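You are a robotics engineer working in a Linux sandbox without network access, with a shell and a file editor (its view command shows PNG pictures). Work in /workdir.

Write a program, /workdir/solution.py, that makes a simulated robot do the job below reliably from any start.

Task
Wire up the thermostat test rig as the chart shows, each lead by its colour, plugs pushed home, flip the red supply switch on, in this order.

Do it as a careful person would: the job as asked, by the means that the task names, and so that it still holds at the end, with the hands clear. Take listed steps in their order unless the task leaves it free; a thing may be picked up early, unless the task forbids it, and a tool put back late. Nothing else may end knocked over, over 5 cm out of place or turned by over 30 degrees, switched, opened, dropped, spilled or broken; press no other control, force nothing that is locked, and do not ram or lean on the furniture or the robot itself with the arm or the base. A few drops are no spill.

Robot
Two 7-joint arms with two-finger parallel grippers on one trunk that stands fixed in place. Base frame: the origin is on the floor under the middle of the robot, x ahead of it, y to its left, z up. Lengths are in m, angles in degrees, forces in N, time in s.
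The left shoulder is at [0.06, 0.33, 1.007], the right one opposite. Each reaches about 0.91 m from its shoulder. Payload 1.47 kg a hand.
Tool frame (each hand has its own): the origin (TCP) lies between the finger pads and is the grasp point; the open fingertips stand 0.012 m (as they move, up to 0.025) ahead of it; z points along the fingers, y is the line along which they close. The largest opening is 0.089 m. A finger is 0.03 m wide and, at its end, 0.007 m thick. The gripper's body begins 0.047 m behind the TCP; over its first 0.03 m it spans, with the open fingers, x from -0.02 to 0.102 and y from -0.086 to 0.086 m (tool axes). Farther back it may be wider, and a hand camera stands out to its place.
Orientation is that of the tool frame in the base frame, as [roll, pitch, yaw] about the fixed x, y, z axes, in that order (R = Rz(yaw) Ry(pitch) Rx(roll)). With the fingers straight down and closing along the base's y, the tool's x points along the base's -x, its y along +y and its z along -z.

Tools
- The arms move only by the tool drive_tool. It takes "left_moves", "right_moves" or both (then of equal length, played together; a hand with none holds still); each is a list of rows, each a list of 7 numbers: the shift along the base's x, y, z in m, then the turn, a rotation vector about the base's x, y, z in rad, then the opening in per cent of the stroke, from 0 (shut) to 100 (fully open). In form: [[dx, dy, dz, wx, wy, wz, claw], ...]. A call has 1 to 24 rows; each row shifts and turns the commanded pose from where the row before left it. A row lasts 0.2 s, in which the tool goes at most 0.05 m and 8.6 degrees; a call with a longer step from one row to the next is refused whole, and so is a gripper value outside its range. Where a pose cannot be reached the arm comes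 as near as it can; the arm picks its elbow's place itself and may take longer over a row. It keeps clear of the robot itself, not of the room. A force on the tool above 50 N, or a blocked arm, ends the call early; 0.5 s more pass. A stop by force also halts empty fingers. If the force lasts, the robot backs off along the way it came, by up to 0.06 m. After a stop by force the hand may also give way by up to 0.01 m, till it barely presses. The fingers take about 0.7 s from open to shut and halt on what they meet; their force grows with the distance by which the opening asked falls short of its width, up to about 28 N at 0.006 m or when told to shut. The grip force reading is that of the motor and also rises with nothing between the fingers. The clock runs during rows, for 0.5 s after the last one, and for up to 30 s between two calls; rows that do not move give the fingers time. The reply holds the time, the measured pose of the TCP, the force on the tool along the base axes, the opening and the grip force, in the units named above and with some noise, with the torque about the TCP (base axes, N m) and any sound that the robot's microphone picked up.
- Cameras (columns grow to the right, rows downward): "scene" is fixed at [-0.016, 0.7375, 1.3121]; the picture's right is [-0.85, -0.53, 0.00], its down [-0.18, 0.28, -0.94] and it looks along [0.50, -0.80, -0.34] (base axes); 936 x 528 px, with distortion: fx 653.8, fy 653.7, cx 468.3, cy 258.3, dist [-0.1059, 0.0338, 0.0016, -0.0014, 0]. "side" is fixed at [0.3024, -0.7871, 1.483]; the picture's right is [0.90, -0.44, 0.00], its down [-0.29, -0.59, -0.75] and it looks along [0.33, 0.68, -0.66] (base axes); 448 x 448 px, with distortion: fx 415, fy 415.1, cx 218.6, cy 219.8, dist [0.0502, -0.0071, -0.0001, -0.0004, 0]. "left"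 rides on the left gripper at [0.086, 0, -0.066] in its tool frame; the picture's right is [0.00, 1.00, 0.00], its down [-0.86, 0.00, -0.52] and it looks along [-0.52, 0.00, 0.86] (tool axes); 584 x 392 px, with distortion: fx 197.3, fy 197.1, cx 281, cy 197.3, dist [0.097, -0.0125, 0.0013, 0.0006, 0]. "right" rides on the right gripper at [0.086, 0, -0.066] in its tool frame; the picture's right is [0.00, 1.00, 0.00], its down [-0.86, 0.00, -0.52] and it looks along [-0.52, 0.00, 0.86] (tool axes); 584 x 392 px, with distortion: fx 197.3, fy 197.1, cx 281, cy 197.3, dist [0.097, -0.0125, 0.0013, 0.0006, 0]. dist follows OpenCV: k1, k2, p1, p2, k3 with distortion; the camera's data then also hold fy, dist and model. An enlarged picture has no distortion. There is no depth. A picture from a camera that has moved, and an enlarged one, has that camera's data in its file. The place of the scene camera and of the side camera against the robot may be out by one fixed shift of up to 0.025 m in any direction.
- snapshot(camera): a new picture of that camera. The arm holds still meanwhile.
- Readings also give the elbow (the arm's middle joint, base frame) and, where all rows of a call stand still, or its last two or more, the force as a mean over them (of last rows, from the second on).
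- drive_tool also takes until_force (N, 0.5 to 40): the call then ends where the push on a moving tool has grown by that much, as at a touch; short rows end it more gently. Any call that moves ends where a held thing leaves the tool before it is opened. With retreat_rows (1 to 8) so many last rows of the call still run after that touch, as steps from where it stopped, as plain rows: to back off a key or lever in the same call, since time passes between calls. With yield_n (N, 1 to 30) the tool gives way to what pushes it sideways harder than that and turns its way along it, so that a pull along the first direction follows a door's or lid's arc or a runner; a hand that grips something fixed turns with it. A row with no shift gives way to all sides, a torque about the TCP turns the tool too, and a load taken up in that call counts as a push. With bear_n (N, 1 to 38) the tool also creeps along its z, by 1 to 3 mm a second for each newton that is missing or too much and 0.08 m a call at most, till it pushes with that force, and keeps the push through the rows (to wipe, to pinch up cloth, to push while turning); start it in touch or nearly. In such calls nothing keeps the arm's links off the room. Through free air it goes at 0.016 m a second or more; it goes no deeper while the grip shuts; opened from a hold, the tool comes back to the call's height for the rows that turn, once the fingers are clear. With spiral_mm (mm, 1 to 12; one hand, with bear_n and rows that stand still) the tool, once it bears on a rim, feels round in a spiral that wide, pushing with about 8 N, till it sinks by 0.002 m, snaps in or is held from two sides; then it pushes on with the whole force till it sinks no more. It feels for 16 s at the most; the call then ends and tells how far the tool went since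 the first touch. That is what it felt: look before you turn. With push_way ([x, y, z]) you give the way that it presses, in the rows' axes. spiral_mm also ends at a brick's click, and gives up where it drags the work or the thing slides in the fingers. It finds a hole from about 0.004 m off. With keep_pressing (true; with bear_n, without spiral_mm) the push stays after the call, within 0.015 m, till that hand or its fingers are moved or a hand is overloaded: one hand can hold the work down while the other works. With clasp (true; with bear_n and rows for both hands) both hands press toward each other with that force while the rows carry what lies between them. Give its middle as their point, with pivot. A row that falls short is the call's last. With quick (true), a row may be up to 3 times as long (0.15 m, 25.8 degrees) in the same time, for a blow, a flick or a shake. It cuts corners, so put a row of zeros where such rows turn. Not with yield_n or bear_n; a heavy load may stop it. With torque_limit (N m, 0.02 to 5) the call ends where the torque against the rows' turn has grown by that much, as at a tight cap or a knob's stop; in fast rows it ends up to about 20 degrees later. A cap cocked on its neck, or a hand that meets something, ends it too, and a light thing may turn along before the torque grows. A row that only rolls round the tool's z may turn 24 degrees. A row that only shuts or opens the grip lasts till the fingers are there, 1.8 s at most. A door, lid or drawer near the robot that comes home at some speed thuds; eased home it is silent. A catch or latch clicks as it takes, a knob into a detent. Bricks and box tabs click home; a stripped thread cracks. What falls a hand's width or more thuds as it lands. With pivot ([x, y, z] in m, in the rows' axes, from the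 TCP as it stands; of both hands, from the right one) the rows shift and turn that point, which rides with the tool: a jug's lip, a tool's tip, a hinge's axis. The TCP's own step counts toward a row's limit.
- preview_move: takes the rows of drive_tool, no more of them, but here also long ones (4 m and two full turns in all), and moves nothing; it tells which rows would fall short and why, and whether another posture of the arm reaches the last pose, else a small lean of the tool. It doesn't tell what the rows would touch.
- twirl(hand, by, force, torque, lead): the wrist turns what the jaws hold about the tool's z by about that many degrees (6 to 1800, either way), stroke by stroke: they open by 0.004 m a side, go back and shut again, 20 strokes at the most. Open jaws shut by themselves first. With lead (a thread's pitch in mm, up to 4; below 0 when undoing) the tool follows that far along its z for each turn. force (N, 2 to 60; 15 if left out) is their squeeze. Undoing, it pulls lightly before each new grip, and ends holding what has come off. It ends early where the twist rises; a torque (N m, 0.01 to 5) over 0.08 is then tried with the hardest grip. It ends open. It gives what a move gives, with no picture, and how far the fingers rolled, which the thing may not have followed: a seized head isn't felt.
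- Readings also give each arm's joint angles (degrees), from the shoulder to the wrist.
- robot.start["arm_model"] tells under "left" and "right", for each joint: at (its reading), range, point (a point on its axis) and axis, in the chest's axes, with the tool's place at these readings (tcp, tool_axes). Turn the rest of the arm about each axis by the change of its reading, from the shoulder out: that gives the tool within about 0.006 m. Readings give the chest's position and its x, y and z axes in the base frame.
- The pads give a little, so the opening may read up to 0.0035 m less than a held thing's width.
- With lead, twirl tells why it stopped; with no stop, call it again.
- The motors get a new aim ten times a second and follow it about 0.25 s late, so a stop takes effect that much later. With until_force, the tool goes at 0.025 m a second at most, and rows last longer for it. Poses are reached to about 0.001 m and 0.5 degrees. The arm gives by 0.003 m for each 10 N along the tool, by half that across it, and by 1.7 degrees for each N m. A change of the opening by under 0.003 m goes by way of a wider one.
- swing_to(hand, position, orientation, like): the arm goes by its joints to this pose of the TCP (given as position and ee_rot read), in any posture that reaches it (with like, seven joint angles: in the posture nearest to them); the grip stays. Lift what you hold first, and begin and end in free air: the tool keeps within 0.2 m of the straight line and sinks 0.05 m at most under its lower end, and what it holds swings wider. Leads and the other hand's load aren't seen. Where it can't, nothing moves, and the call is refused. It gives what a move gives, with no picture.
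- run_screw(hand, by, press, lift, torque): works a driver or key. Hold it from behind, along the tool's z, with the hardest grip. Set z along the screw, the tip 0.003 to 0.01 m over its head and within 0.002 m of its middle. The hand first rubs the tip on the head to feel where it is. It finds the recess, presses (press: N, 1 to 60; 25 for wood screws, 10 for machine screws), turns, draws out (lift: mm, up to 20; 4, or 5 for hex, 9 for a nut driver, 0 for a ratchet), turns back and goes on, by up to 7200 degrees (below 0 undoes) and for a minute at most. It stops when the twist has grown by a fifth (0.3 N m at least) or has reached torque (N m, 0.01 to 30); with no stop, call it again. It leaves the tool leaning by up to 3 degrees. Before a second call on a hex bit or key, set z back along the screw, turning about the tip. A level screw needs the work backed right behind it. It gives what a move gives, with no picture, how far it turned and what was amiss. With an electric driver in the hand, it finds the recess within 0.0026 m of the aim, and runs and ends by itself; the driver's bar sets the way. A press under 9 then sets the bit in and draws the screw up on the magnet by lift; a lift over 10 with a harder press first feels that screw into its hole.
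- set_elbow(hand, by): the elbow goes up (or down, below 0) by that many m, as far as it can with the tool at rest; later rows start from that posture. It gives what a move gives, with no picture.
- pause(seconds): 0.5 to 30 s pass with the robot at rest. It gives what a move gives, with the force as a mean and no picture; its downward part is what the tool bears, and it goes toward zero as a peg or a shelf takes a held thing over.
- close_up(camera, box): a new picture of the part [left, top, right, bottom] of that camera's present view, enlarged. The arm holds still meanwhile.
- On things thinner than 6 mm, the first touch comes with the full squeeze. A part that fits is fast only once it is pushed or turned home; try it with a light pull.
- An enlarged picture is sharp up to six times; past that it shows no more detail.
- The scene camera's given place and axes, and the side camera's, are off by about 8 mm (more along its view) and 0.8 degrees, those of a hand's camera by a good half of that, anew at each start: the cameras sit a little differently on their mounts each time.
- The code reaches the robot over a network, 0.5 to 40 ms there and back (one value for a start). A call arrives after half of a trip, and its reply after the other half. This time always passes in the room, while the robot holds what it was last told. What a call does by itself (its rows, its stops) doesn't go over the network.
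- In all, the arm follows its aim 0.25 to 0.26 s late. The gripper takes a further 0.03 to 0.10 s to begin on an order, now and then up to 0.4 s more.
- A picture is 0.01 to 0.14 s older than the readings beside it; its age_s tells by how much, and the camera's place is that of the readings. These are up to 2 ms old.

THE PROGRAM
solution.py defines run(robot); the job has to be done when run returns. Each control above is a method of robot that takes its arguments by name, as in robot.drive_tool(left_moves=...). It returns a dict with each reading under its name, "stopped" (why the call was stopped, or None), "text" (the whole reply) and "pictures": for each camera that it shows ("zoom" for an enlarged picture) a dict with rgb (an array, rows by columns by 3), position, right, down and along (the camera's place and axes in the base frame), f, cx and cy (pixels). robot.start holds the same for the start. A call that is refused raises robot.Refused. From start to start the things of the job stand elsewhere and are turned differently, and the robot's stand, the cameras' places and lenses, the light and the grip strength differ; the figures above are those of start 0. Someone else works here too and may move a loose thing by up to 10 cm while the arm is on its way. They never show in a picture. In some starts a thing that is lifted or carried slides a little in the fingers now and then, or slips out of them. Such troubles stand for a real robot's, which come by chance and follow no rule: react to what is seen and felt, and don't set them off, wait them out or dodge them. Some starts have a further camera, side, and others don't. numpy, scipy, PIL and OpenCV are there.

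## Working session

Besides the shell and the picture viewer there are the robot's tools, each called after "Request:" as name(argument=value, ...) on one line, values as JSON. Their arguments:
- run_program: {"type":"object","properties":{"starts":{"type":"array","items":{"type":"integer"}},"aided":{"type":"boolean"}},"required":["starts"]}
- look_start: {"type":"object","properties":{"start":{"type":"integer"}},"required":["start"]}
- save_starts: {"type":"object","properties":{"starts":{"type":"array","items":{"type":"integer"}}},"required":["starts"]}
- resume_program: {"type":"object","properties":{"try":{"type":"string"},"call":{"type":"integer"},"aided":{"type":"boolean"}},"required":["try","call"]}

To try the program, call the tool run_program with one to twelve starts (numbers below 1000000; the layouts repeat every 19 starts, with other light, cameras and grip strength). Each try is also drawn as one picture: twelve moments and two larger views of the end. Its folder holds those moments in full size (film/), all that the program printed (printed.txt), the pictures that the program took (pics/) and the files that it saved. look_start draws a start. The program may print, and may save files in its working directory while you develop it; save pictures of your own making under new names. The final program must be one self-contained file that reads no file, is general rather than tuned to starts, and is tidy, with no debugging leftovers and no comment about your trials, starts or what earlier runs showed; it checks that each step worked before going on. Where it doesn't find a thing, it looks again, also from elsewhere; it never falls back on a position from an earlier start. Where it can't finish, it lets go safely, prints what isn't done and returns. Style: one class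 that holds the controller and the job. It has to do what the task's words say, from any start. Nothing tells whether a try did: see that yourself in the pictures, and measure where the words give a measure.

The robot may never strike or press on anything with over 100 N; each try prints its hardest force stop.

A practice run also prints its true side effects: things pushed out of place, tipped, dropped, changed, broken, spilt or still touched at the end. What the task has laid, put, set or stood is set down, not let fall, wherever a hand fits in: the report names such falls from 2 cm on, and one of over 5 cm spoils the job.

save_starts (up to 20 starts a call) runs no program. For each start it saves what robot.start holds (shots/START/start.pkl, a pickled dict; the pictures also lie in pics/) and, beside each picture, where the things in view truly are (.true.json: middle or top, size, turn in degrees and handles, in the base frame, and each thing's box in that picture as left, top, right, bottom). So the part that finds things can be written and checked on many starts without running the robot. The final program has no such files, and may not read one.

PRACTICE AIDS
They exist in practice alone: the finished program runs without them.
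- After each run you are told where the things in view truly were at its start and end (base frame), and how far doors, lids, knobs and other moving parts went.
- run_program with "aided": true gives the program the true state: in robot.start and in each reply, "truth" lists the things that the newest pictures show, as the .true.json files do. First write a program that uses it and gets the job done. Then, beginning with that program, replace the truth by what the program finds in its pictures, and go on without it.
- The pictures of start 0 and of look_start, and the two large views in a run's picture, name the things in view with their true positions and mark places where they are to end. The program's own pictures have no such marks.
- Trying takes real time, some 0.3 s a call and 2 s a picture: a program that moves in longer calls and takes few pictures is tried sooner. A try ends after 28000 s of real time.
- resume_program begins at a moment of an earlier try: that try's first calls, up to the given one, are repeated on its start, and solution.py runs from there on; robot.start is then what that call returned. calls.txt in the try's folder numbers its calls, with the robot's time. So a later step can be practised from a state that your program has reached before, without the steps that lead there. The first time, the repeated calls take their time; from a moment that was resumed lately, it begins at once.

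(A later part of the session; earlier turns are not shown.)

View /workdir/view/b.png

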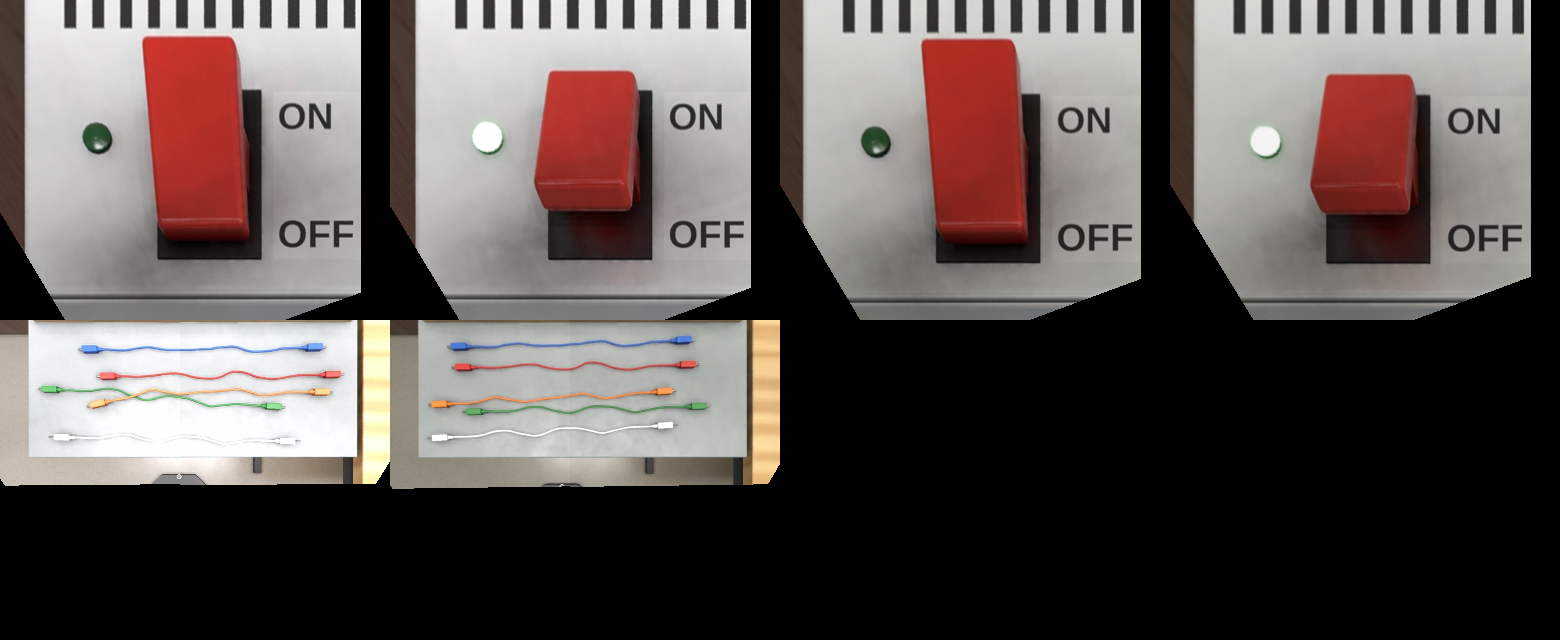

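```bash
cd /workdir; ls; wc -l core.py devtail.py exp.py show.py; cat core.py
```

```text
base.py
cal.py
core.py
core_v1.py
devtail.py
exp.py
m.py
mont.py
pics
runs
shots
show.py
solution.py
start0
t1.py
t2.py
t3.py
t4.py
view
  832 core.py
   37 devtail.py
   76 exp.py
   34 show.py
  979 total
"""Wire the thermostat test rig as its chart shows, then switch the supply on.

All places are in the rig's frame: the origin is the mouth of the thermostat's HEAT socket, x points
into the rig, y to the left along the row of sockets and z up. A tool pose is (x, y, z, yaw, pitch,
lean): yaw is the heading of the hand (not wrapped, so it also tells how the wrist is wound), pitch
tips the fingers toward that heading and lean tips them to its left. Lengths are in m, angles in
degrees.
"""
from itertools import product
from types import SimpleNamespace as Record

import cv2
import numpy as np
from scipy.ndimage import gaussian_filter1d
from scipy.optimize import least_squares, minimize
from scipy.spatial.transform import Rotation

# The rig.
SOCKET_Y = {"12 V SUPPLY": 0.223, "PROBE": 0.132, "thermostat POWER": 0.066, "thermostat PROBE": 0.033,
            "thermostat HEAT": 0.0, "thermostat COOL": -0.033, "thermostat ALARM": -0.066,
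            "HEATER": -0.137, "FAN": -0.220, "ALARM": -0.297}
CHART_ROWS = [("12 V SUPPLY", "thermostat POWER"), ("PROBE", "thermostat PROBE"), ("thermostat HEAT", "HEATER"),
              ("thermostat COOL", "FAN"), ("thermostat ALARM", "ALARM")]
# From the middle outward, so that finished loops do not come to lie on plugs that still wait.
ORDER = ["HEATER", "thermostat HEAT", "thermostat COOL", "thermostat ALARM", "PROBE", "thermostat PROBE",
         "12 V SUPPLY", "thermostat POWER", "FAN", "ALARM"]
TABLE_Z = -0.046
ROCKER = np.array([0.030, 0.223, 0.036])
SOLIDS = np.array([  # x, y and z ranges: board, supply, probe and cap, thermostat, heater, fan, alarm and beacon
    [-0.007, 0.125, -0.335, 0.287, -0.046, -0.034], [0, 0.105, 0.176, 0.270, -0.034, 0.032],
    [0, 0.055, 0.105, 0.159, -0.034, 0.027], [0.004, 0.050, 0.109, 0.155, 0.027, 0.056],
    [0, 0.100, -0.085, 0.085, -0.034, 0.031], [0, 0.085, -0.171, -0.103, -0.034, 0.047],
    [0, 0.075, -0.255, -0.185, -0.034, 0.030], [0, 0.055, -0.324, -0.269, -0.034, 0.027],
    [0.010, 0.044, -0.313, -0.280, 0.027, 0.070]])
PATCHES = [  # x, y and z ranges with their colour, by which the rig is told from its surroundings
    ((0.010, 0.060), (0.250, 0.262), (0.032, 0.032), (215, 213, 213)),
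    ((0.022, 0.038), (0.220, 0.226), (0.042, 0.042), (215, 55, 45)),
    ((0, 0), (0.190, 0.256), (-0.022, -0.008), (150, 148, 148)),
    ((0.018, 0.036), (0.123, 0.141), (0.052, 0.052), (215, 205, 165)),
    ((0, 0), (0.115, 0.149), (-0.022, -0.008), (165, 148, 108)),
    ((0.028, 0.088), (0.052, 0.075), (0.030, 0.030), (68, 68, 72)),
    ((0.028, 0.088), (-0.075, -0.052), (0.030, 0.030), (68, 68, 72)),
    ((0.062, 0.068), (-0.009, 0.009), (0.034, 0.034), (60, 140, 225)),
    ((0, 0), (-0.072, 0.072), (-0.022, -0.008), (40, 42, 44)),
    ((0, 0), (-0.160, -0.114), (-0.022, -0.008), (85, 85, 88)),
    ((0, 0), (-0.244, -0.196), (-0.022, -0.008), (40, 80, 88)),
    ((0, 0), (-0.314, -0.280), (-0.022, -0.008), (175, 170, 168)),
    ((0.020, 0.028), (-0.301, -0.293), (0.045, 0.058), (205, 125, 30)),
    ((-0.006, -0.006), (-0.320, 0.270), (-0.038, -0.036), (170, 130, 80)),
    ((-0.024, -0.018), (-0.320, 0.270), (-0.046, -0.046), (150, 153, 155))]

# The leads: hue and saturation of each colour, and the plugs' shape.
INKS = {"red": (1.0, 0.95), "orange": (26.0, 0.80), "green": (122.0, 0.50), "blue": (221.0, 0.75)}
COLOURS = [*INKS, "white"]
BODY = np.array([0.015, 0.006, 0.006])  # half sizes
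ROUNDING = 0.0015
LYING_Z = TABLE_Z + BODY[2]

# The hands.
HANDS = {"left": 1, "right": -1}
DOWN = np.diag([-1.0, 1.0, -1.0])
LENS = np.array([0.0868, 0.0, -0.066])
STROKE = 0.0889
TIP = 0.025
FINGER = 0.015  # half width
CARRY_Z = 0.007

# The map of the table, 1 mm to the pixel.
MAP_X = np.arange(-0.330, -0.004, 0.001)
MAP_Y = np.arange(-0.420, 0.380, 0.001)


def turn(yaw, pitch=0.0, lean=0.0):
    """Axes of a thing with that heading, nose raised by pitch and rolled by lean."""
    return Rotation.from_euler("ZXY", [yaw, lean, -pitch], degrees=True).as_matrix()


def tool_axes(pose):
    return turn(*pose[3:]) @ DOWN


def wrap(angle):
    return (angle + 180.0) % 360.0 - 180.0


def unit(vectors):
    return vectors / np.linalg.norm(vectors, axis=-1, keepdims=True)


def grid(xs, ys, zs):
    return np.stack(np.meshgrid(xs, ys, zs, indexing="ij"), axis=-1).squeeze()


def project(view, points):
    """Pixels at which a view shows the points."""
    local = (points - view.eye) @ view.axes
    depth = np.maximum(local[..., 2], 1e-3)
    x, y = local[..., 0] / depth, local[..., 1] / depth
    k1, k2, p1, p2, k3 = view.dist
    r2 = np.minimum(x * x + y * y, 5.0)
    gain = 1 + r2 * (k1 + r2 * (k2 + r2 * k3))
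    u = x * gain + 2 * p1 * x * y + p2 * (r2 + 2 * x * x)
    v = y * gain + p1 * (r2 + 2 * y * y) + 2 * p2 * x * y
    return np.stack([u, v], axis=-1) * view.focal + view.middle


def sample(view, image, points):
    """Values of an image of that view at a two-dimensional array of points; NaN outside it."""
    pixels = project(view, points).astype(np.float32)
    return cv2.remap(image, pixels, None, cv2.INTER_LINEAR, borderValue=(np.nan,) * 4)


def hue_and_saturation(rgb):
    red, green, blue = np.moveaxis(rgb, -1, 0)
    a, b = red - (green + blue) / 2, (green - blue) * 0.866
    return np.degrees(np.arctan2(b, a)), np.hypot(a, b) / (rgb.mean(axis=-1) * 1.5 + 12)


def likeness(rgb, colour):
    """How much each pixel looks like a lead of that colour: 0 to 1, or for white its neutral brightness."""
    hue, saturation = hue_and_saturation(rgb)
    if colour == "white":
        return rgb.mean(axis=-1) * np.clip(1.3 - saturation / 0.25, 0, 1)
    own_hue, own_saturation = INKS[colour]
    width = 12.0 if colour in ("red", "orange") else 25.0
    near = np.clip(1.5 - np.abs(wrap(hue - own_hue)) / width, 0, 1)
    return (near * np.clip((saturation / own_saturation - 0.2) / 0.6, 0, 1)).astype(np.float32)


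class RigWirer:
    """Drives both arms through the job."""

    def __init__(self, robot):
        self.robot = robot
        self.state = dict(robot.start)
        self.rig = {hand: np.zeros(4) for hand in HANDS}  # x, y, z and yaw in the base frame, as each hand sees it
        self.mount = {hand: np.zeros(6) for hand in HANDS}  # shift and turn of each camera on its hand
        self.tint = {hand: np.ones(3, np.float32) for hand in HANDS}
        self.yaw = {hand: 0.0 for hand in HANDS}
        self.gap = {hand: STROKE for hand in HANDS}
        self.wiring = {}  # colour -> its two sockets, the left one first
        self.filled = {}  # socket -> colour
        self.setbacks = {socket: 0 for socket in SOCKET_Y}
        self.switched_on = False

    # ---------------------------------------------------------------- moving

    def note(self, text):
        print(f"[{self.state['time']:6.1f} s] {text}")

    def call(self, control, **arguments):
        reply = getattr(self.robot, control)(**arguments)
        self.state.update(reply)
        return reply

    def pose(self, hand):
        back = turn(self.rig[hand][3]).T
        place = back @ (np.array(self.state[f"{hand}_position"]) - self.rig[hand][:3])
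        axes = back @ Rotation.from_euler("xyz", self.state[f"{hand}_ee_rot"], degrees=True).as_matrix()
        yaw, lean, dip = Rotation.from_matrix(axes @ DOWN).as_euler("ZXY", degrees=True)
        return np.array([*place, self.yaw[hand] + wrap(yaw - self.yaw[hand]), -dip, lean])

    def width(self, hand):
        return self.state[f"{hand}_grip_width"]

    def trace(self, start, waypoints, step, swing):
        """Poses from start through the waypoints, at most step and swing apart."""
        poses = [start]
        for goal in waypoints:
            change = np.asarray(goal, float) - poses[-1]
            angle = np.hypot(change[3], change[4]) + abs(change[5])
            count = int(max(1, np.ceil(np.linalg.norm(change[:3]) / step), np.ceil(angle / swing)))
            poses += list(poses[-1] + np.outer(np.arange(1, count + 1) / count, change))
        return poses

    def rows(self, hand, poses):
        base = turn(self.rig[hand][3])
        claw = float(np.clip(100 * self.gap[hand] / STROKE, 0, 100))
        return [[*(base @ (b[:3] - a[:3])).tolist(),
                 *(base @ Rotation.from_matrix(tool_axes(b) @ tool_axes(a).T).as_rotvec()).tolist(), claw]
                for a, b in zip(poses, poses[1:])]

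    def drive(self, paths, step=0.045, swing=8.0, rest=0, **options):
        """Takes hands through their waypoints together. Returns why they stopped early, if they did."""
        traces = {hand: self.trace(self.pose(hand), path, step, swing) for hand, path in paths.items()}
        count = max(map(len, traces.values())) + rest
        traces = {hand: poses + poses[-1:] * (count - len(poses)) for hand, poses in traces.items()}
        for first in range(0, count - 1, 24):
            parts = {hand: poses[first:first + 25] for hand, poses in traces.items()}
            moves = {f"{hand}_moves": self.rows(hand, part) for hand, part in parts.items()}
            reply = self.call("drive_tool", **moves, **options)
            for hand, part in parts.items():
                self.yaw[hand] = (part[0][3] + part[-1][3]) / 2
                self.yaw[hand] = self.pose(hand)[3]
            if reply["stopped"]:
                return reply["stopped"]
        return None

    def move(self, hand, *waypoints, **options):
        return self.drive({hand: waypoints}, **options)

    def shifted(self, hand, x=0.0, y=0.0, z=0.0):
        return self.pose(hand) + [x, y, z, 0, 0, 0]

    def is_at(self, hand, goal, within=0.005, angle=3.0):
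        error = self.pose(hand) - goal
        return np.linalg.norm(error[:3]) < within and np.abs(error[3:]).max() < angle

    def settle(self, hand, goal):
        """Corrects what is left of the arm's error at a goal."""
        for _ in range(3):
            if self.is_at(hand, goal, 0.0007, 0.7):
                break
            self.move(hand, goal)

    def set_gap(self, hand, gap):
        self.gap[hand] = gap
        self.move(hand, self.pose(hand), rest=2)

    def reaches(self, hand, waypoints):
        poses = self.trace(self.pose(hand), waypoints, 0.5, 60.0)
        try:
            reply = self.robot.preview_move(**{f"{hand}_moves": self.rows(hand, poses)})
        except self.robot.Refused:
            return False
        return "fall short" not in reply["text"]

    def parking(self, hand):
        """A pose beside the hand's own shoulder, out of the other hand's way."""
        side, rig = HANDS[hand], self.rig[hand]
        place = turn(rig[3]).T @ (np.array([0.38, 0.36 * side, rig[2] + 0.20]) - rig[:3])
        return np.array([*place, 35.0 * side - rig[3], 0.0, 0.0])

    def park(self):
        self.drive({hand: [self.parking(hand)] for hand in HANDS})

    def hand_points(self, gap):
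        """Points on the outside of a hand, in its tool frame."""
        half = gap / 2
        points = [(x, half + 0.007, z) for x in (-FINGER, FINGER) for z in (TIP, 0.01, -0.005)]
        for t, x in product(np.linspace(0, 1, 14), (-0.009, 0.009)):
            points.append((x, half + 0.0145 + 0.0375 * t, 0.018 - 0.065 * t))
            points.append((x, half + 0.052 - half * t, -0.047 - 0.030 * t))
        points += [(x * wide, y, z) for x in (-1, 0, 1) for y in (0, 0.025, 0.052)
                   for wide, z in ((0.021, -0.047), (0.030, -0.080), (0.038, -0.115))]
        points += [(x, y, z) for x in (0.070, 0.086, 0.103) for y in (0, 0.015) for z in (-0.049, -0.083)]
        points += [(-0.063, y, -0.080) for y in (0, 0.019)]
        points = np.array(points)
        return np.vstack([points, points * [1, -1, 1]])

    def clearance(self, pose, gap):
        """Distance of the hand from the rig and from the plugs that are in."""
        plugs = [[-0.055, 0, SOCKET_Y[s] - 0.006, SOCKET_Y[s] + 0.006, -0.006, 0.006] for s in self.filled]
        solids = np.vstack([SOLIDS, *plugs])
        points = (pose[:3] + self.hand_points(gap) @ tool_axes(pose).T)[:, None]
        outside = np.maximum(np.maximum(solids[:, ::2] - points, points - solids[:, 1::2]), 0)
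        return np.linalg.norm(outside, axis=-1).min()

    # ---------------------------------------------------------------- looking

    def place_view(self, view, mount, rig):
        """Sets a view's eye and axes in the rig's frame for the given mount and rig."""
        back = turn(rig[3]).T
        view.eye = back @ (view.nominal_eye + view.nominal_axes @ mount[:3] - rig[:3])
        view.axes = back @ view.nominal_axes @ Rotation.from_rotvec(mount[3:]).as_matrix()
        return view

    def make_view(self, hand, picture):
        tool = Rotation.from_euler("xyz", self.state[f"{hand}_ee_rot"], degrees=True).as_matrix()
        dist = picture.get("dist")
        view = Record(hand=hand, rgb=picture["rgb"].astype(np.float32) / self.tint[hand],
                      nominal_eye=self.state[f"{hand}_position"] + tool @ LENS,
                      nominal_axes=np.column_stack([picture[key] for key in ("right", "down", "along")]),
                      focal=np.array([picture["f"], picture.get("fy", picture["f"])]),
                      middle=np.array([picture["cx"], picture["cy"]]), dist=np.zeros(5) if dist is None else dist)
        return self.place_view(view, self.mount[hand], self.rig[hand])

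    def look(self, hand, at=None, span=None):
        """A picture by a hand's camera: all of it, or span pixels wide about a point."""
        if at is None:
            return self.make_view(hand, self.call("snapshot", camera=hand)["pictures"][hand])
        first = self.robot.start["pictures"][hand]
        lens, pose = self.make_view(hand, first), self.pose(hand)
        first_tool = Rotation.from_euler("xyz", self.robot.start[f"{hand}_ee_rot"], degrees=True).as_matrix()
        lens.nominal_axes = turn(self.rig[hand][3]) @ tool_axes(pose) @ first_tool.T @ lens.nominal_axes
        middle = project(self.place_view(lens, self.mount[hand], self.rig[hand]), np.asarray(at, float))
        size = np.array(first["rgb"].shape[1::-1], float)
        half = size * span / size[0] / 2
        middle = np.clip(middle, half, size - half)
        box = [int(round(edge)) for edge in (*(middle - half), *(middle + half))]
        return self.make_view(hand, self.call("close_up", camera=hand, box=box)["pictures"]["zoom"])

    def eye_pose(self, eye, yaw=0.0, pitch=0.0, lean=0.0):
        """The tool pose that puts the hand's camera at a point."""
        return np.array([*(eye - turn(yaw, pitch, lean) @ DOWN @ LENS), yaw, pitch, lean])

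    def aimed_pose(self, point, distance, yaw=0.0, pitch=0.0, lean=0.0):
        """The tool pose whose camera has a point in its middle, clear of the fingers."""
        along = turn(yaw, pitch, lean) @ DOWN @ [-0.517, 0.0, 0.856]
< truncated lines 325-585 >
...                  plugs.append(plug)
        chosen = []
        for plug in sorted(plugs, key=lambda plug: -plug.merit):
            mates = [other for other in chosen if other.colour == plug.colour]
            wanted = 2 - list(self.filled.values()).count(plug.colour)
            if len(mates) < wanted and all(np.linalg.norm(mate.centre - plug.centre) > 0.02 for mate in mates):
                chosen.append(plug)
        for plug in chosen:
            plug.clutter = self.clutter(plug, chosen)
        return chosen

    def clutter(self, plug, plugs):
        """Points, one to the square millimetre, on top of the other leads that lie near a plug."""
        spots = grid(MAP_X, MAP_Y, [TABLE_Z + 0.0046])
        near = np.linalg.norm(spots - plug.centre, axis=-1) < 0.09
        top = plug.centre + grid(np.linspace(-0.022, 0.015, 38), [-0.002, 0, 0.002], [0.008]) @ plug.axes.T
        ray = top - plug.view.eye
        top_on_map = plug.view.eye + ray * (LYING_Z - plug.view.eye[2]) / ray[..., 2:]
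        cells = ((top_on_map[..., 1::-1] - [MAP_Y[0], MAP_X[0]]) / 0.001).astype(np.float32)
        found = []
        for colour in COLOURS:
            if colour == plug.colour:
                continue
            points = spots[near & (plug.maps[colour] > 0.6) & (spots[..., 0] < -0.012)]
            covered = top[cv2.remap(plug.maps[colour], cells, None, cv2.INTER_LINEAR) > 0.6]
            if len(covered) > 4:
                apart = np.linalg.norm(points[:, None, :2] - covered[:, :2], axis=-1).min(axis=1)
                points[:, 2] += 0.012 * np.clip(1.5 - apart / 0.03, 0, 1)
            for other in plugs:
                if other.colour == colour:
                    inside = (np.abs((points - other.centre) @ other.axes)[:, :2] < BODY[:2] + 0.001).all(axis=1)
                    points[inside, 2] = TABLE_Z + 0.012
            found.append(points)
        return np.vstack(found)

    # ---------------------------------------------------------------- taking a plug

    def grasp_pose(self, plug, grip):
        """The tool pose at which the open fingers stand on either side of a plug."""
        pitch = np.radians(grip.pitch)
        frame = turn(plug.heading, 0.0, grip.lean)
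        pose = np.array([*plug.centre, plug.heading, grip.pitch, grip.lean])
        pose[:3] += frame[:, 0] * (BODY[0] - grip.nose - TIP * np.sin(pitch) - FINGER * np.cos(pitch))
        tips = grid([-FINGER, FINGER], [-grip.gap / 2 - 0.007, grip.gap / 2 + 0.007], [TIP]).reshape(-1, 3)
        lowest = (pose[:3] + tips @ tool_axes(pose).T)[:, 2].min()
        floor = max(TABLE_Z + grip.lift, plug.centre[2] - 0.009)
        pose[:3] += frame[:, 2] * (floor - lowest) / frame[2, 2]
        return pose

    def judge_grip(self, plug, grip):
        """Fills in a grip's pose, the share of the plug's side that it holds and what is in its way."""
        grip.pose = self.grasp_pose(plug, grip)
        axes = tool_axes(grip.pose)
        side = grid(np.linspace(-0.014, 0.014, 15), [0], np.linspace(-0.0055, 0.0055, 12)).reshape(-1, 3)
        side = (plug.centre + side @ turn(plug.heading, 0.0, grip.lean).T - grip.pose[:3]) @ axes
        grip.hold = np.mean((np.abs(side[:, 0]) < FINGER) & (side[:, 2] < TIP))
        x, y, z = np.abs(((plug.clutter - grip.pose[:3]) @ axes).T * [[1], [1], [0]]) + [[0], [0], [1]] * (
            (plug.clutter - grip.pose[:3]) @ axes[:, 2])
        level = (x < FINGER + 0.001) & (z < TIP + 0.0003)
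        pinched = level & (y < grip.gap / 2 + 0.002)
        trodden = level & ~pinched & (y < grip.gap / 2 + np.where(z < TIP - 0.006, 0.0155, 0.008))
        grip.hindrance = (3 * pinched.sum() + trodden.sum()) / 60.0
        grip.cost = (grip.hindrance + 6 * max(0.0, 0.6 - grip.hold) + 0.03 * abs(grip.lean)
                     + 0.02 * abs(grip.pitch - 11) + 40 * (0.023 - grip.gap))
        return grip

    def grips(self, plug):
        """The ways to take a plug by its body that keep the hand off the rig, the best first."""
        found = []
        for pitch, gap, lift in product((5, 11, 18, 26), (0.023, 0.018), (0.001, 0.0053)):
            for lean in sorted(range(-27, 28, 3), key=abs):
                grip = Record(pitch=pitch, gap=gap, lift=lift, lean=lean, nose=0.004)
                if self.clearance(self.grasp_pose(plug, grip), gap) > 0.003:
                    found.append(self.judge_grip(plug, grip))
                    break
        return sorted((grip for grip in found if grip.hold > 0.12), key=lambda grip: grip.cost)

    def in_hand(self, plug, pose):
        """A plug's centre and axes in the frame of the tool at that pose."""
        axes = tool_axes(pose)
        return Record(colour=plug.colour, centre=axes.T @ (plug.centre - pose[:3]), axes=axes.T @ plug.axes)

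    def at_pose(self, held, pose):
        axes = tool_axes(pose)
        return Record(colour=held.colour, centre=pose[:3] + axes @ held.centre, axes=axes @ held.axes)

    def holding_pose(self, held, centre, yaw):
        """The tool pose that holds a plug level with its centre at a point."""
        pitch = np.degrees(np.arctan2(held.axes[2, 0], -held.axes[0, 0]))
        return np.array([*(centre - turn(yaw, pitch) @ DOWN @ held.centre), yaw, pitch, 0.0])

    def pin(self, colour):
        return 0.014 if colour == "white" else 0.009

    def way_to_socket(self, held, grasp, socket):
        """Waypoints from a grasp to the pose that holds the plug's pin a little in front of a socket."""
        yaw, y = 360.0 * round(grasp[3] / 360.0), SOCKET_Y[socket]
        ready = -BODY[0] - self.pin(held.colour) - 0.016
        raised = grasp.copy()
        raised[:3] += turn(grasp[3], 0.0, grasp[5])[:, 2] * 0.018
        clear = raised.copy()
        clear[:3] = [min(raised[0], -0.10), raised[1] + np.clip(y - raised[1], -0.015, 0.015),
                     grasp[2] + CARRY_Z - LYING_Z - 0.008]
        clear[5] = 0.0
        return [raised, clear, self.holding_pose(held, np.array([-0.10, y, CARRY_Z]), yaw),
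                self.holding_pose(held, np.array([ready - 0.012, y, CARRY_Z]), yaw),
                self.holding_pose(held, np.array([ready, y, 0.0]), yaw)]

    def way_to_plug(self, hand, grasp):
        """Waypoints from where the hand is to just above a grasp."""
        above = grasp.copy()
        above[:3] += turn(grasp[3], 0.0, grasp[5])[:, 2] * 0.032
        high = above.copy()
        high[:3] = [min(above[0], -0.09), above[1], 0.10]
        return [high, above]

    def plan(self, plug, socket, grips):
        """A hand and a grip with which the plug can go straight to its socket."""
        hands = ["left", "right"] if wrap(plug.heading) > 0 else ["right", "left"]
        if abs(wrap(plug.heading)) < 20:
            hands = ["left", "right"] if SOCKET_Y[socket] > 0.1 else ["right", "left"]
        options = [(grip.cost + 0.5 * rank + 0.5 * (winding != 0), hand, winding, grip)
                   for rank, hand in enumerate(hands) for winding in (0, 360 * HANDS[hand]) for grip in grips]
        tried = set()
        for _, hand, winding, grip in sorted(options, key=lambda option: option[0]):
            if (hand, winding, grip.pitch) in tried or abs(wrap(plug.heading) + winding) > 390:
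                continue
            tried.add((hand, winding, grip.pitch))
            grasp = grip.pose.copy()
            grasp[3] = wrap(plug.heading) + winding
            carry = self.way_to_socket(self.in_hand(plug, grasp), grasp, socket)
            if self.reaches(hand, [*self.way_to_plug(hand, grasp), grasp, *carry, carry[-1] + [0.04, 0, 0, 0, 0, 0]]):
                grip.pose = grasp
                return hand, grip
        return None

    def take(self, hand, plug, grip):
        """Goes to a plug, looks again from close by and grips it. Returns how it sits in the hand, or None."""
        self.gap[hand] = grip.gap
        way = self.way_to_plug(hand, grip.pose)
        if self.move(hand, *way) or not self.is_at(hand, way[-1]):
            self.note("the hand did not get to the plug")
            return None
        view = self.look(hand, plug.centre, 150)
        seen = self.fit_plug(plug, [plug.view, view], [0.004, 0.004, 0.003, 8, 6, 6], (0.004, 0.003, 0.002, 0.0012, 0.001))
        self.note(f"seen {np.round(seen.centre * 1e3, 1)} heading {seen.heading:.1f} rise {seen.rise:.1f} support {seen.support:.2f}")
        if seen.support < 0.35:
            self.note(f"the {plug.colour} plug is not where it was")
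            return None
        grasp = self.grasp_pose(seen, grip)
        grasp[3] = grip.pose[3] + wrap(grasp[3] - grip.pose[3])
        up = np.r_[turn(grasp[3], 0.0, grasp[5])[:, 2], 0, 0, 0]
        self.move(hand, grasp + 0.016 * up)
        self.settle(hand, grasp + 0.016 * up)
        self.move(hand, grasp, step=0.002, until_force=4)
        short = (self.pose(hand) - grasp) @ up
        if short > 0.005:
            self.note("something lies under the fingers")
            return None
        self.set_gap(hand, 0.0)
        self.note(f"gripped width {self.width(hand)} short {short * 1e3:.1f} off {np.round((self.pose(hand) - grasp)[:3] * 1e3, 1)}")
        if not 0.0095 < self.width(hand) < 0.0145:
            self.set_gap(hand, grip.gap)
            return None
        pose = self.pose(hand)
        seen.axes = turn(pose[3], seen.rise, pose[5])
        held = self.in_hand(seen, pose)
        held.centre[1] = 0.0
        return held

    # ---------------------------------------------------------------- plugging in

    def check_hold(self, hand, held):
        """Looks at the plug in the fingers. Returns how it sits now and the view."""
        pose = self.pose(hand)
        guess = self.at_pose(held, pose)
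        view = self.look(hand, guess.centre + 0.008 * guess.axes[:, 0], 130)
        seen = self.fit_plug(guess, [view], [0.001, 0.001, 0.002, 4, 4, 0.7])
        now = self.in_hand(seen, pose)
        self.note(f"hold shift {np.round(guess.axes.T @ (seen.centre - guess.centre) * 1e3, 1)} turn "
                  f"{Rotation.from_matrix(guess.axes.T @ seen.axes).as_rotvec(degrees=True).round(1)} support {seen.support:.2f}")
        return now, view

    def insert(self, hand, held, socket):
        """Carries the held plug to its socket and pushes it home. Returns whether it went in."""
        way = self.way_to_socket(held, self.pose(hand), socket)
        self.check_hold(hand, held)
        stopped = self.move(hand, way[0], step=0.01) or self.move(hand, *way[1:], step=0.025, swing=6.0)
        if stopped or self.width(hand) < 0.009:
            self.note(f"carry: {stopped} {self.width(hand)}")
            return False
        self.settle(hand, way[-1])
        pin = self.pin(held.colour)
        for attempt in range(3):
            now, view = self.check_hold(hand, held)
            mouth = self.find_rings(view, [socket], 0.003).get(socket)
            self.note(f"mouth {None if mouth is None else np.round((mouth - [0, SOCKET_Y[socket], 0]) * 1e3, 1)}")
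            if mouth is None:
                mouth = np.array([0.0, SOCKET_Y[socket], 0.0])
            start = self.holding_pose(held, mouth - [BODY[0] + pin + 0.003, 0, 0], way[-1][3])
            self.move(hand, start, step=0.008)
            self.settle(hand, start)
            self.move(hand, start + [pin + 0.010, 0, 0, 0, 0, 0], step=0.00105, until_force=15)
            gap = -BODY[0] - self.at_pose(held, self.pose(hand)).centre[0]
            self.note(f"pushed: gap {gap * 1e3:.1f} off {np.round((self.pose(hand) - start)[1:3] * 1e3, 1)} F {self.state[hand + '_ft_force']} {self.state['stopped']}")
            if gap < 0.003:
                return True
            self.move(hand, way[-1], step=0.008)
        return False

    def let_go(self, hand):
        """Opens the fingers a little and takes them up and away."""
        self.set_gap(hand, 0.019)
        self.move(hand, self.shifted(hand, x=-0.005, z=0.022), step=0.008)

    def seating(self, hand, socket, colour):
        """How far the plug in a socket stands off the rig's face, seen from above; None if none is seen."""
        guess = Record(colour=colour, centre=np.array([-BODY[0], SOCKET_Y[socket], 0.0]), axes=np.eye(3))
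        pose = self.eye_pose(guess.centre + [-0.085, 0, 0.16], self.pose(hand)[3], 4.0)
        self.move(hand, pose)
        seen = self.fit_plug(guess, [self.look(hand, guess.centre, 110)], [0.005, 0.001, 0.0002, 10, 0.5, 1])
        self.note(f"seating {np.round((seen.centre - guess.centre) * 1e3, 1)} support {seen.support:.2f}")
        return guess.centre[0] - seen.centre[0] if seen.support > 0.4 else None

    def socket_for(self, plug, plugs):
        free = [socket for socket in self.wiring[plug.colour] if socket not in self.filled]
        mates = [other for other in plugs if other.colour == plug.colour and other is not plug]
        if len(free) == 2 and mates:
            return free[0] if plug.centre[1] > mates[0].centre[1] else free[1]
        return min(free, key=lambda socket: abs(SOCKET_Y[socket] - plug.centre[1]))

    def wire_one(self, plugs):
        """Plugs in the plug that is best taken next."""
        jobs = []
        for plug in plugs:
            socket, grips = self.socket_for(plug, plugs), self.grips(plug)
            self.note(f"  {plug.colour} {np.round(plug.centre[:2] * 1e3)} {plug.heading:.0f} sc {plug.score:.2f} su {plug.support:.2f} -> {socket} "
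                      + (f"cost {grips[0].cost:.2f} hind {grips[0].hindrance:.2f} lean {grips[0].lean}" if grips else "none"))
            if grips:
                jobs.append((0.5 * ORDER.index(socket) + grips[0].hindrance + 2 * self.setbacks[socket], plug, socket, grips))
        self.park()
        for _, plug, socket, grips in sorted(jobs, key=lambda job: job[0]):
            planned = self.plan(plug, socket, grips)
            if planned is None:
                self.note(f"no plan for {socket}")
                continue
            hand, grip = planned
            self.note(f"{plug.colour} plug to {socket} with the {hand} hand {grip}")
            self.setbacks[socket] += 1
            held = self.take(hand, plug, grip)
            if held is not None:
                done = self.insert(hand, held, socket)
                self.let_go(hand)
                if done and self.seating(hand, socket, plug.colour) is not None:
                    self.filled[socket] = plug.colour
            self.move(hand, self.shifted(hand, x=-0.03, z=0.12 - self.pose(hand)[2]))
            return

    # ---------------------------------------------------------------- the job

    def run(self):
        self.find_rig()
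        self.wiring = dict(zip(["red", "white", "orange", "blue", "green"], CHART_ROWS))
        for hand in HANDS:
            self.park()
            self.calibrate(hand)
        self.park()
        for _ in range(13):
            if len(self.filled) == len(SOCKET_Y):
                break
            self.wire_one(self.survey())
        self.survey()
        self.park()
```

```bash
cd /workdir; cat devtail.py; echo ------; cat exp.py; echo -----; cat show.py; ls runs; ls runs/008_start10 | head -50
```

```text
import pickle as _pk, sys as _sys, traceback as _tb
class Dev(RigWirer):
    n = 0
    def look(self, hand, at=None, span=None):
        v = super().look(hand, at, span); Dev.n += 1
        tag = f"v{Dev.n:03d}_{_sys._getframe(1).f_code.co_name.strip('<>')}"
        d = dict(vars(v)); d['rgb'] = np.clip(np.round(v.rgb * self.tint[hand]), 0, 255).astype(np.uint8)
        d.update(tint=self.tint[hand], pose=self.pose(hand), filled=dict(self.filled), at=at, call=self.robot._n if False else None)
        _pk.dump(d, open(tag + '.pkl', 'wb')); v.tag = tag
        print('   pic', tag)
        return v
    def fit_plug(self, guess, views, spread, *a, **k):
        p = super().fit_plug(guess, views, spread, *a, **k)
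        who = _sys._getframe(1).f_code.co_name
        if who != 'survey':
            _pk.dump(dict(guess={x: getattr(guess, x) for x in ('colour', 'centre', 'axes')}, fit={x: getattr(p, x) for x in ('colour', 'centre', 'axes')},
                          views=[v.tag for v in views]), open(views[-1].tag + '.fit', 'wb'))
        return p
    def call(self, control, **a):
        r = super().call(control, **a)
        if control not in ('snapshot', 'close_up'):
            extra = [l for l in r['text'].split('\n') if not l.startswith(('time', 'left_', 'right_', 'chest', 'left joints', 'right joints'))]
            if extra: print('      >>', r.get('time'), ' | '.join(extra)[:330])
        return r
    def park(self):
        super().park(); print('   joints', self.state['left_joint angles'], self.state['right_joint angles'])


def run(robot):
    np.set_printoptions(suppress=True, linewidth=200)
    try:
        Dev(robot).run()
    except Exception:
        print(_tb.format_exc())
    print('.' * 1500)
------

class Exp(Dev):
    def swing(self, hand, pose):
        side, rig = HANDS[hand], self.rig[hand]
        place = rig[:3] + turn(rig[3]) @ pose[:3]
        az = np.degrees(np.arctan2(0.33 - side * place[1], place[0] - 0.06))
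        like = [az, -10, 0, 120, 0, 70, az - 180 + side * (pose[3] + rig[3])]
        rot = Rotation.from_matrix(turn(rig[3]) @ tool_axes(pose)).as_euler('xyz', degrees=True)
        t = self.state['time']
        self.call('swing_to', hand=hand, position=place.tolist(), orientation=rot.tolist(), like=[float(a) for a in like])
        self.yaw[hand] = pose[3]
        print('swing', self.state['time'] - t, like, self.state[hand + '_joint angles'], self.pose(hand) - pose)
    def run(self):
        self.find_rig()
        self.wiring = dict(zip(["red", "white", "orange", "blue", "green"], CHART_ROWS))
        for h in HANDS: self.swing(h, self.parking(h))
        for hand in HANDS:
            self.park()
            self.calibrate(hand)
        self.move('right', self.eye_pose(np.array([-0.10, -0.03, 0.24]), 0, 38))
        self.look('right', [0.245, -0.02, 0.10], 300)
        self.swing('right', self.eye_pose(np.array([-0.25, -0.02, 0.36])))
        self.look('right', [-0.19, 0.17, LYING_Z], 315); self.look('right', [-0.19, -0.21, LYING_Z], 315); self.look('right')
        self.park()
        plugs = self.survey()
        self.park()
        # spiral test with an offset
        plug = max([p for p in plugs if p.colour == 'green'], key=lambda p: p.centre[1])
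        socket = 'thermostat ALARM'
        hand, grip = self.plan(plug, socket, self.grips(plug))
        print(hand, grip)
        held = self.take(hand, plug, grip)
        way = self.way_to_socket(held, self.pose(hand), socket)
        way[2][0] += 0.04
        self.move(hand, way[0], step=0.01) or self.move(hand, *way[1:], step=0.025, swing=6.0)
        self.check_hold(hand, held)
        start = self.holding_pose(held, np.array([-0.027, SOCKET_Y[socket] + 0.001, 0.0033]), way[-1][3])
        self.move(hand, start, step=0.008); self.settle(hand, start)
        self.move(hand, start + [0.019, 0, 0, 0, 0, 0], step=0.0013, until_force=15)
        print('gap', -BODY[0] - self.at_pose(held, self.pose(hand)).centre[0], self.state[hand + '_ft_force'], self.pose(hand) - start)
        self.check_hold(hand, held)
        self.move(hand, self.pose(hand), rest=2, bear_n=16, spiral_mm=5, push_way=[1, 0, 0])
        print(self.state['text'])
        print('gap', -BODY[0] - self.at_pose(held, self.pose(hand)).centre[0], self.state[hand + '_ft_force'], self.pose(hand) - start)
        self.check_hold(hand, held)
        self.let_go(hand)
        self.seating(hand, socket, 'green')
        self.swing(hand, self.eye_pose(np.array([-0.25, -0.02, 0.36])))
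        self.look(hand, [-0.19, 0.17, LYING_Z], 315); self.look(hand, [-0.19, -0.21, LYING_Z], 315)
        self.park()
        # switch
        hand = 'left'
        see = self.aimed_pose(ROCKER, 0.17, 20, 18)
        self.gap[hand] = STROKE
        self.move(hand, see); self.look(hand, ROCKER, 110)
        p = np.radians(24)
        corner = ROCKER + [0.011, 0, 0.008]
        press = np.array([*(corner - turn(0, 24) @ DOWN @ [FINGER, 0, TIP]), 0, 24, 0])
        self.gap[hand] = 0.0
        self.move(hand, press + [0, 0, 0.03, 0, 0, 0], rest=3); self.move(hand, press + [0, 0, 0.006, 0, 0, 0], step=0.01)
        for i in range(14):
            self.move(hand, press + [0, 0, 0.005 - 0.001 * i, 0, 0, 0], rest=2)
            print(i, (self.pose(hand) - press)[:3] * 1e3, self.state[hand + '_ft_force'])
            if self.state[hand + '_ft_force'][2] > 12: break
        self.move(hand, press + [0, 0, 0.03, 0, 0, 0])
        self.gap[hand] = STROKE
        self.move(hand, see); self.look(hand, ROCKER, 110)
        self.park()

def run(robot):
    np.set_printoptions(suppress=True, linewidth=200, precision=4)
    try:
        Exp(robot).run()
    except Exception:
        print(_tb.format_exc())
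    print('.' * 1500)
-----
import sys, glob, pickle, cv2, numpy as np
from types import SimpleNamespace as R
import core
# usage: show.py run pattern cols scale [from to]
def load(f):
    d = pickle.load(open(f,'rb')); v = R(**d); v.raw = v.rgb; v.rgb = v.rgb.astype(np.float32)/v.tint; v.tag=f.split('/')[-1][:-4]; return v
def draw_plug(im, v, p, col):
    B = core.BODY
    c = np.array([[a,b,d] for a in (-1,1) for b in (-1,1) for d in (-1,1)])*B
    px = core.project(v, p['centre'] + c @ p['axes'].T)
    for i in range(8):
        for j in range(i):
            if bin(i^j).count('1')==1: cv2.line(im, tuple(np.round(px[i]*16).astype(int)), tuple(np.round(px[j]*16).astype(int)), col, 1, cv2.LINE_AA, 4)
def montage(ims, cols, out='view/a.png'):
    H=max(i.shape[0] for i in ims);W=max(i.shape[1] for i in ims)
    rows=(len(ims)+cols-1)//cols
    M=np.zeros((rows*H,cols*W,3),np.uint8)
    for k,i in enumerate(ims): M[k//cols*H:k//cols*H+i.shape[0],k%cols*W:k%cols*W+i.shape[1]]=i
    cv2.imwrite(out,M)
if __name__=='__main__':
    run, pat, cols, sc = sys.argv[1], sys.argv[2], int(sys.argv[3]), float(sys.argv[4])
    lo, hi = (int(sys.argv[5]), int(sys.argv[6])) if len(sys.argv)>6 else (0,9999)
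    import re, os
    d = glob.glob(f'runs/{run}*')[0]
    fs = [f for f in sorted(glob.glob(d+'/v*.pkl')) if re.search(pat, f.split('/')[-1]) and lo<=int(f.split('/')[-1][1:4])<=hi]
    ims=[]
    for f in fs:
        v=load(f); im=np.ascontiguousarray(v.raw[...,::-1])
        if os.path.exists(f[:-4]+'.fit') and not os.environ.get('RAW'):
            ft=pickle.load(open(f[:-4]+'.fit','rb'))
            draw_plug(im,v,ft['fit'],(255,255,0))
        im=cv2.resize(im[::-1,::-1],None,fx=sc,fy=sc,interpolation=cv2.INTER_AREA if sc<1 else cv2.INTER_CUBIC)
        cv2.putText(im,v.tag+' '+v.hand,(4,14),0,0.45,(0,255,255),1); ims.append(im)
    montage(ims,cols); print(len(ims), ims[0].shape)
002_start1
003_start1
004_start1
005_start1
006_start0
007_start1
008_start0
008_start10
008_start13
calls.txt
film
film.png
pics
printed.txt
solution.py
v001_find_rig.pkl
v002_find_rig.pkl
v003_calibrate.pkl
v004_calibrate.pkl
v005_calibrate.pkl
v006_calibrate.pkl
v007_calibrate.pkl
v008_calibrate.pkl
v009_calibrate.pkl
v010_calibrate.pkl
v011_calibrate.pkl
v012_calibrate.pkl
v013_calibrate.pkl
v014_calibrate.pkl
v015_run.pkl
v016_run.pkl
v017_run.pkl
v018_run.pkl
v019_survey.pkl
v020_survey.pkl
v021_take.fit
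v021_take.pkl
v022_check_hold.fit
v022_check_hold.pkl
v023_check_hold.fit
v023_check_hold.pkl
v024_check_hold.fit
v024_check_hold.pkl
v025_seating.fit
v025_seating.pkl
v026_run.pkl
v027_run.pkl
v028_run.pkl
v029_run.pkl
```

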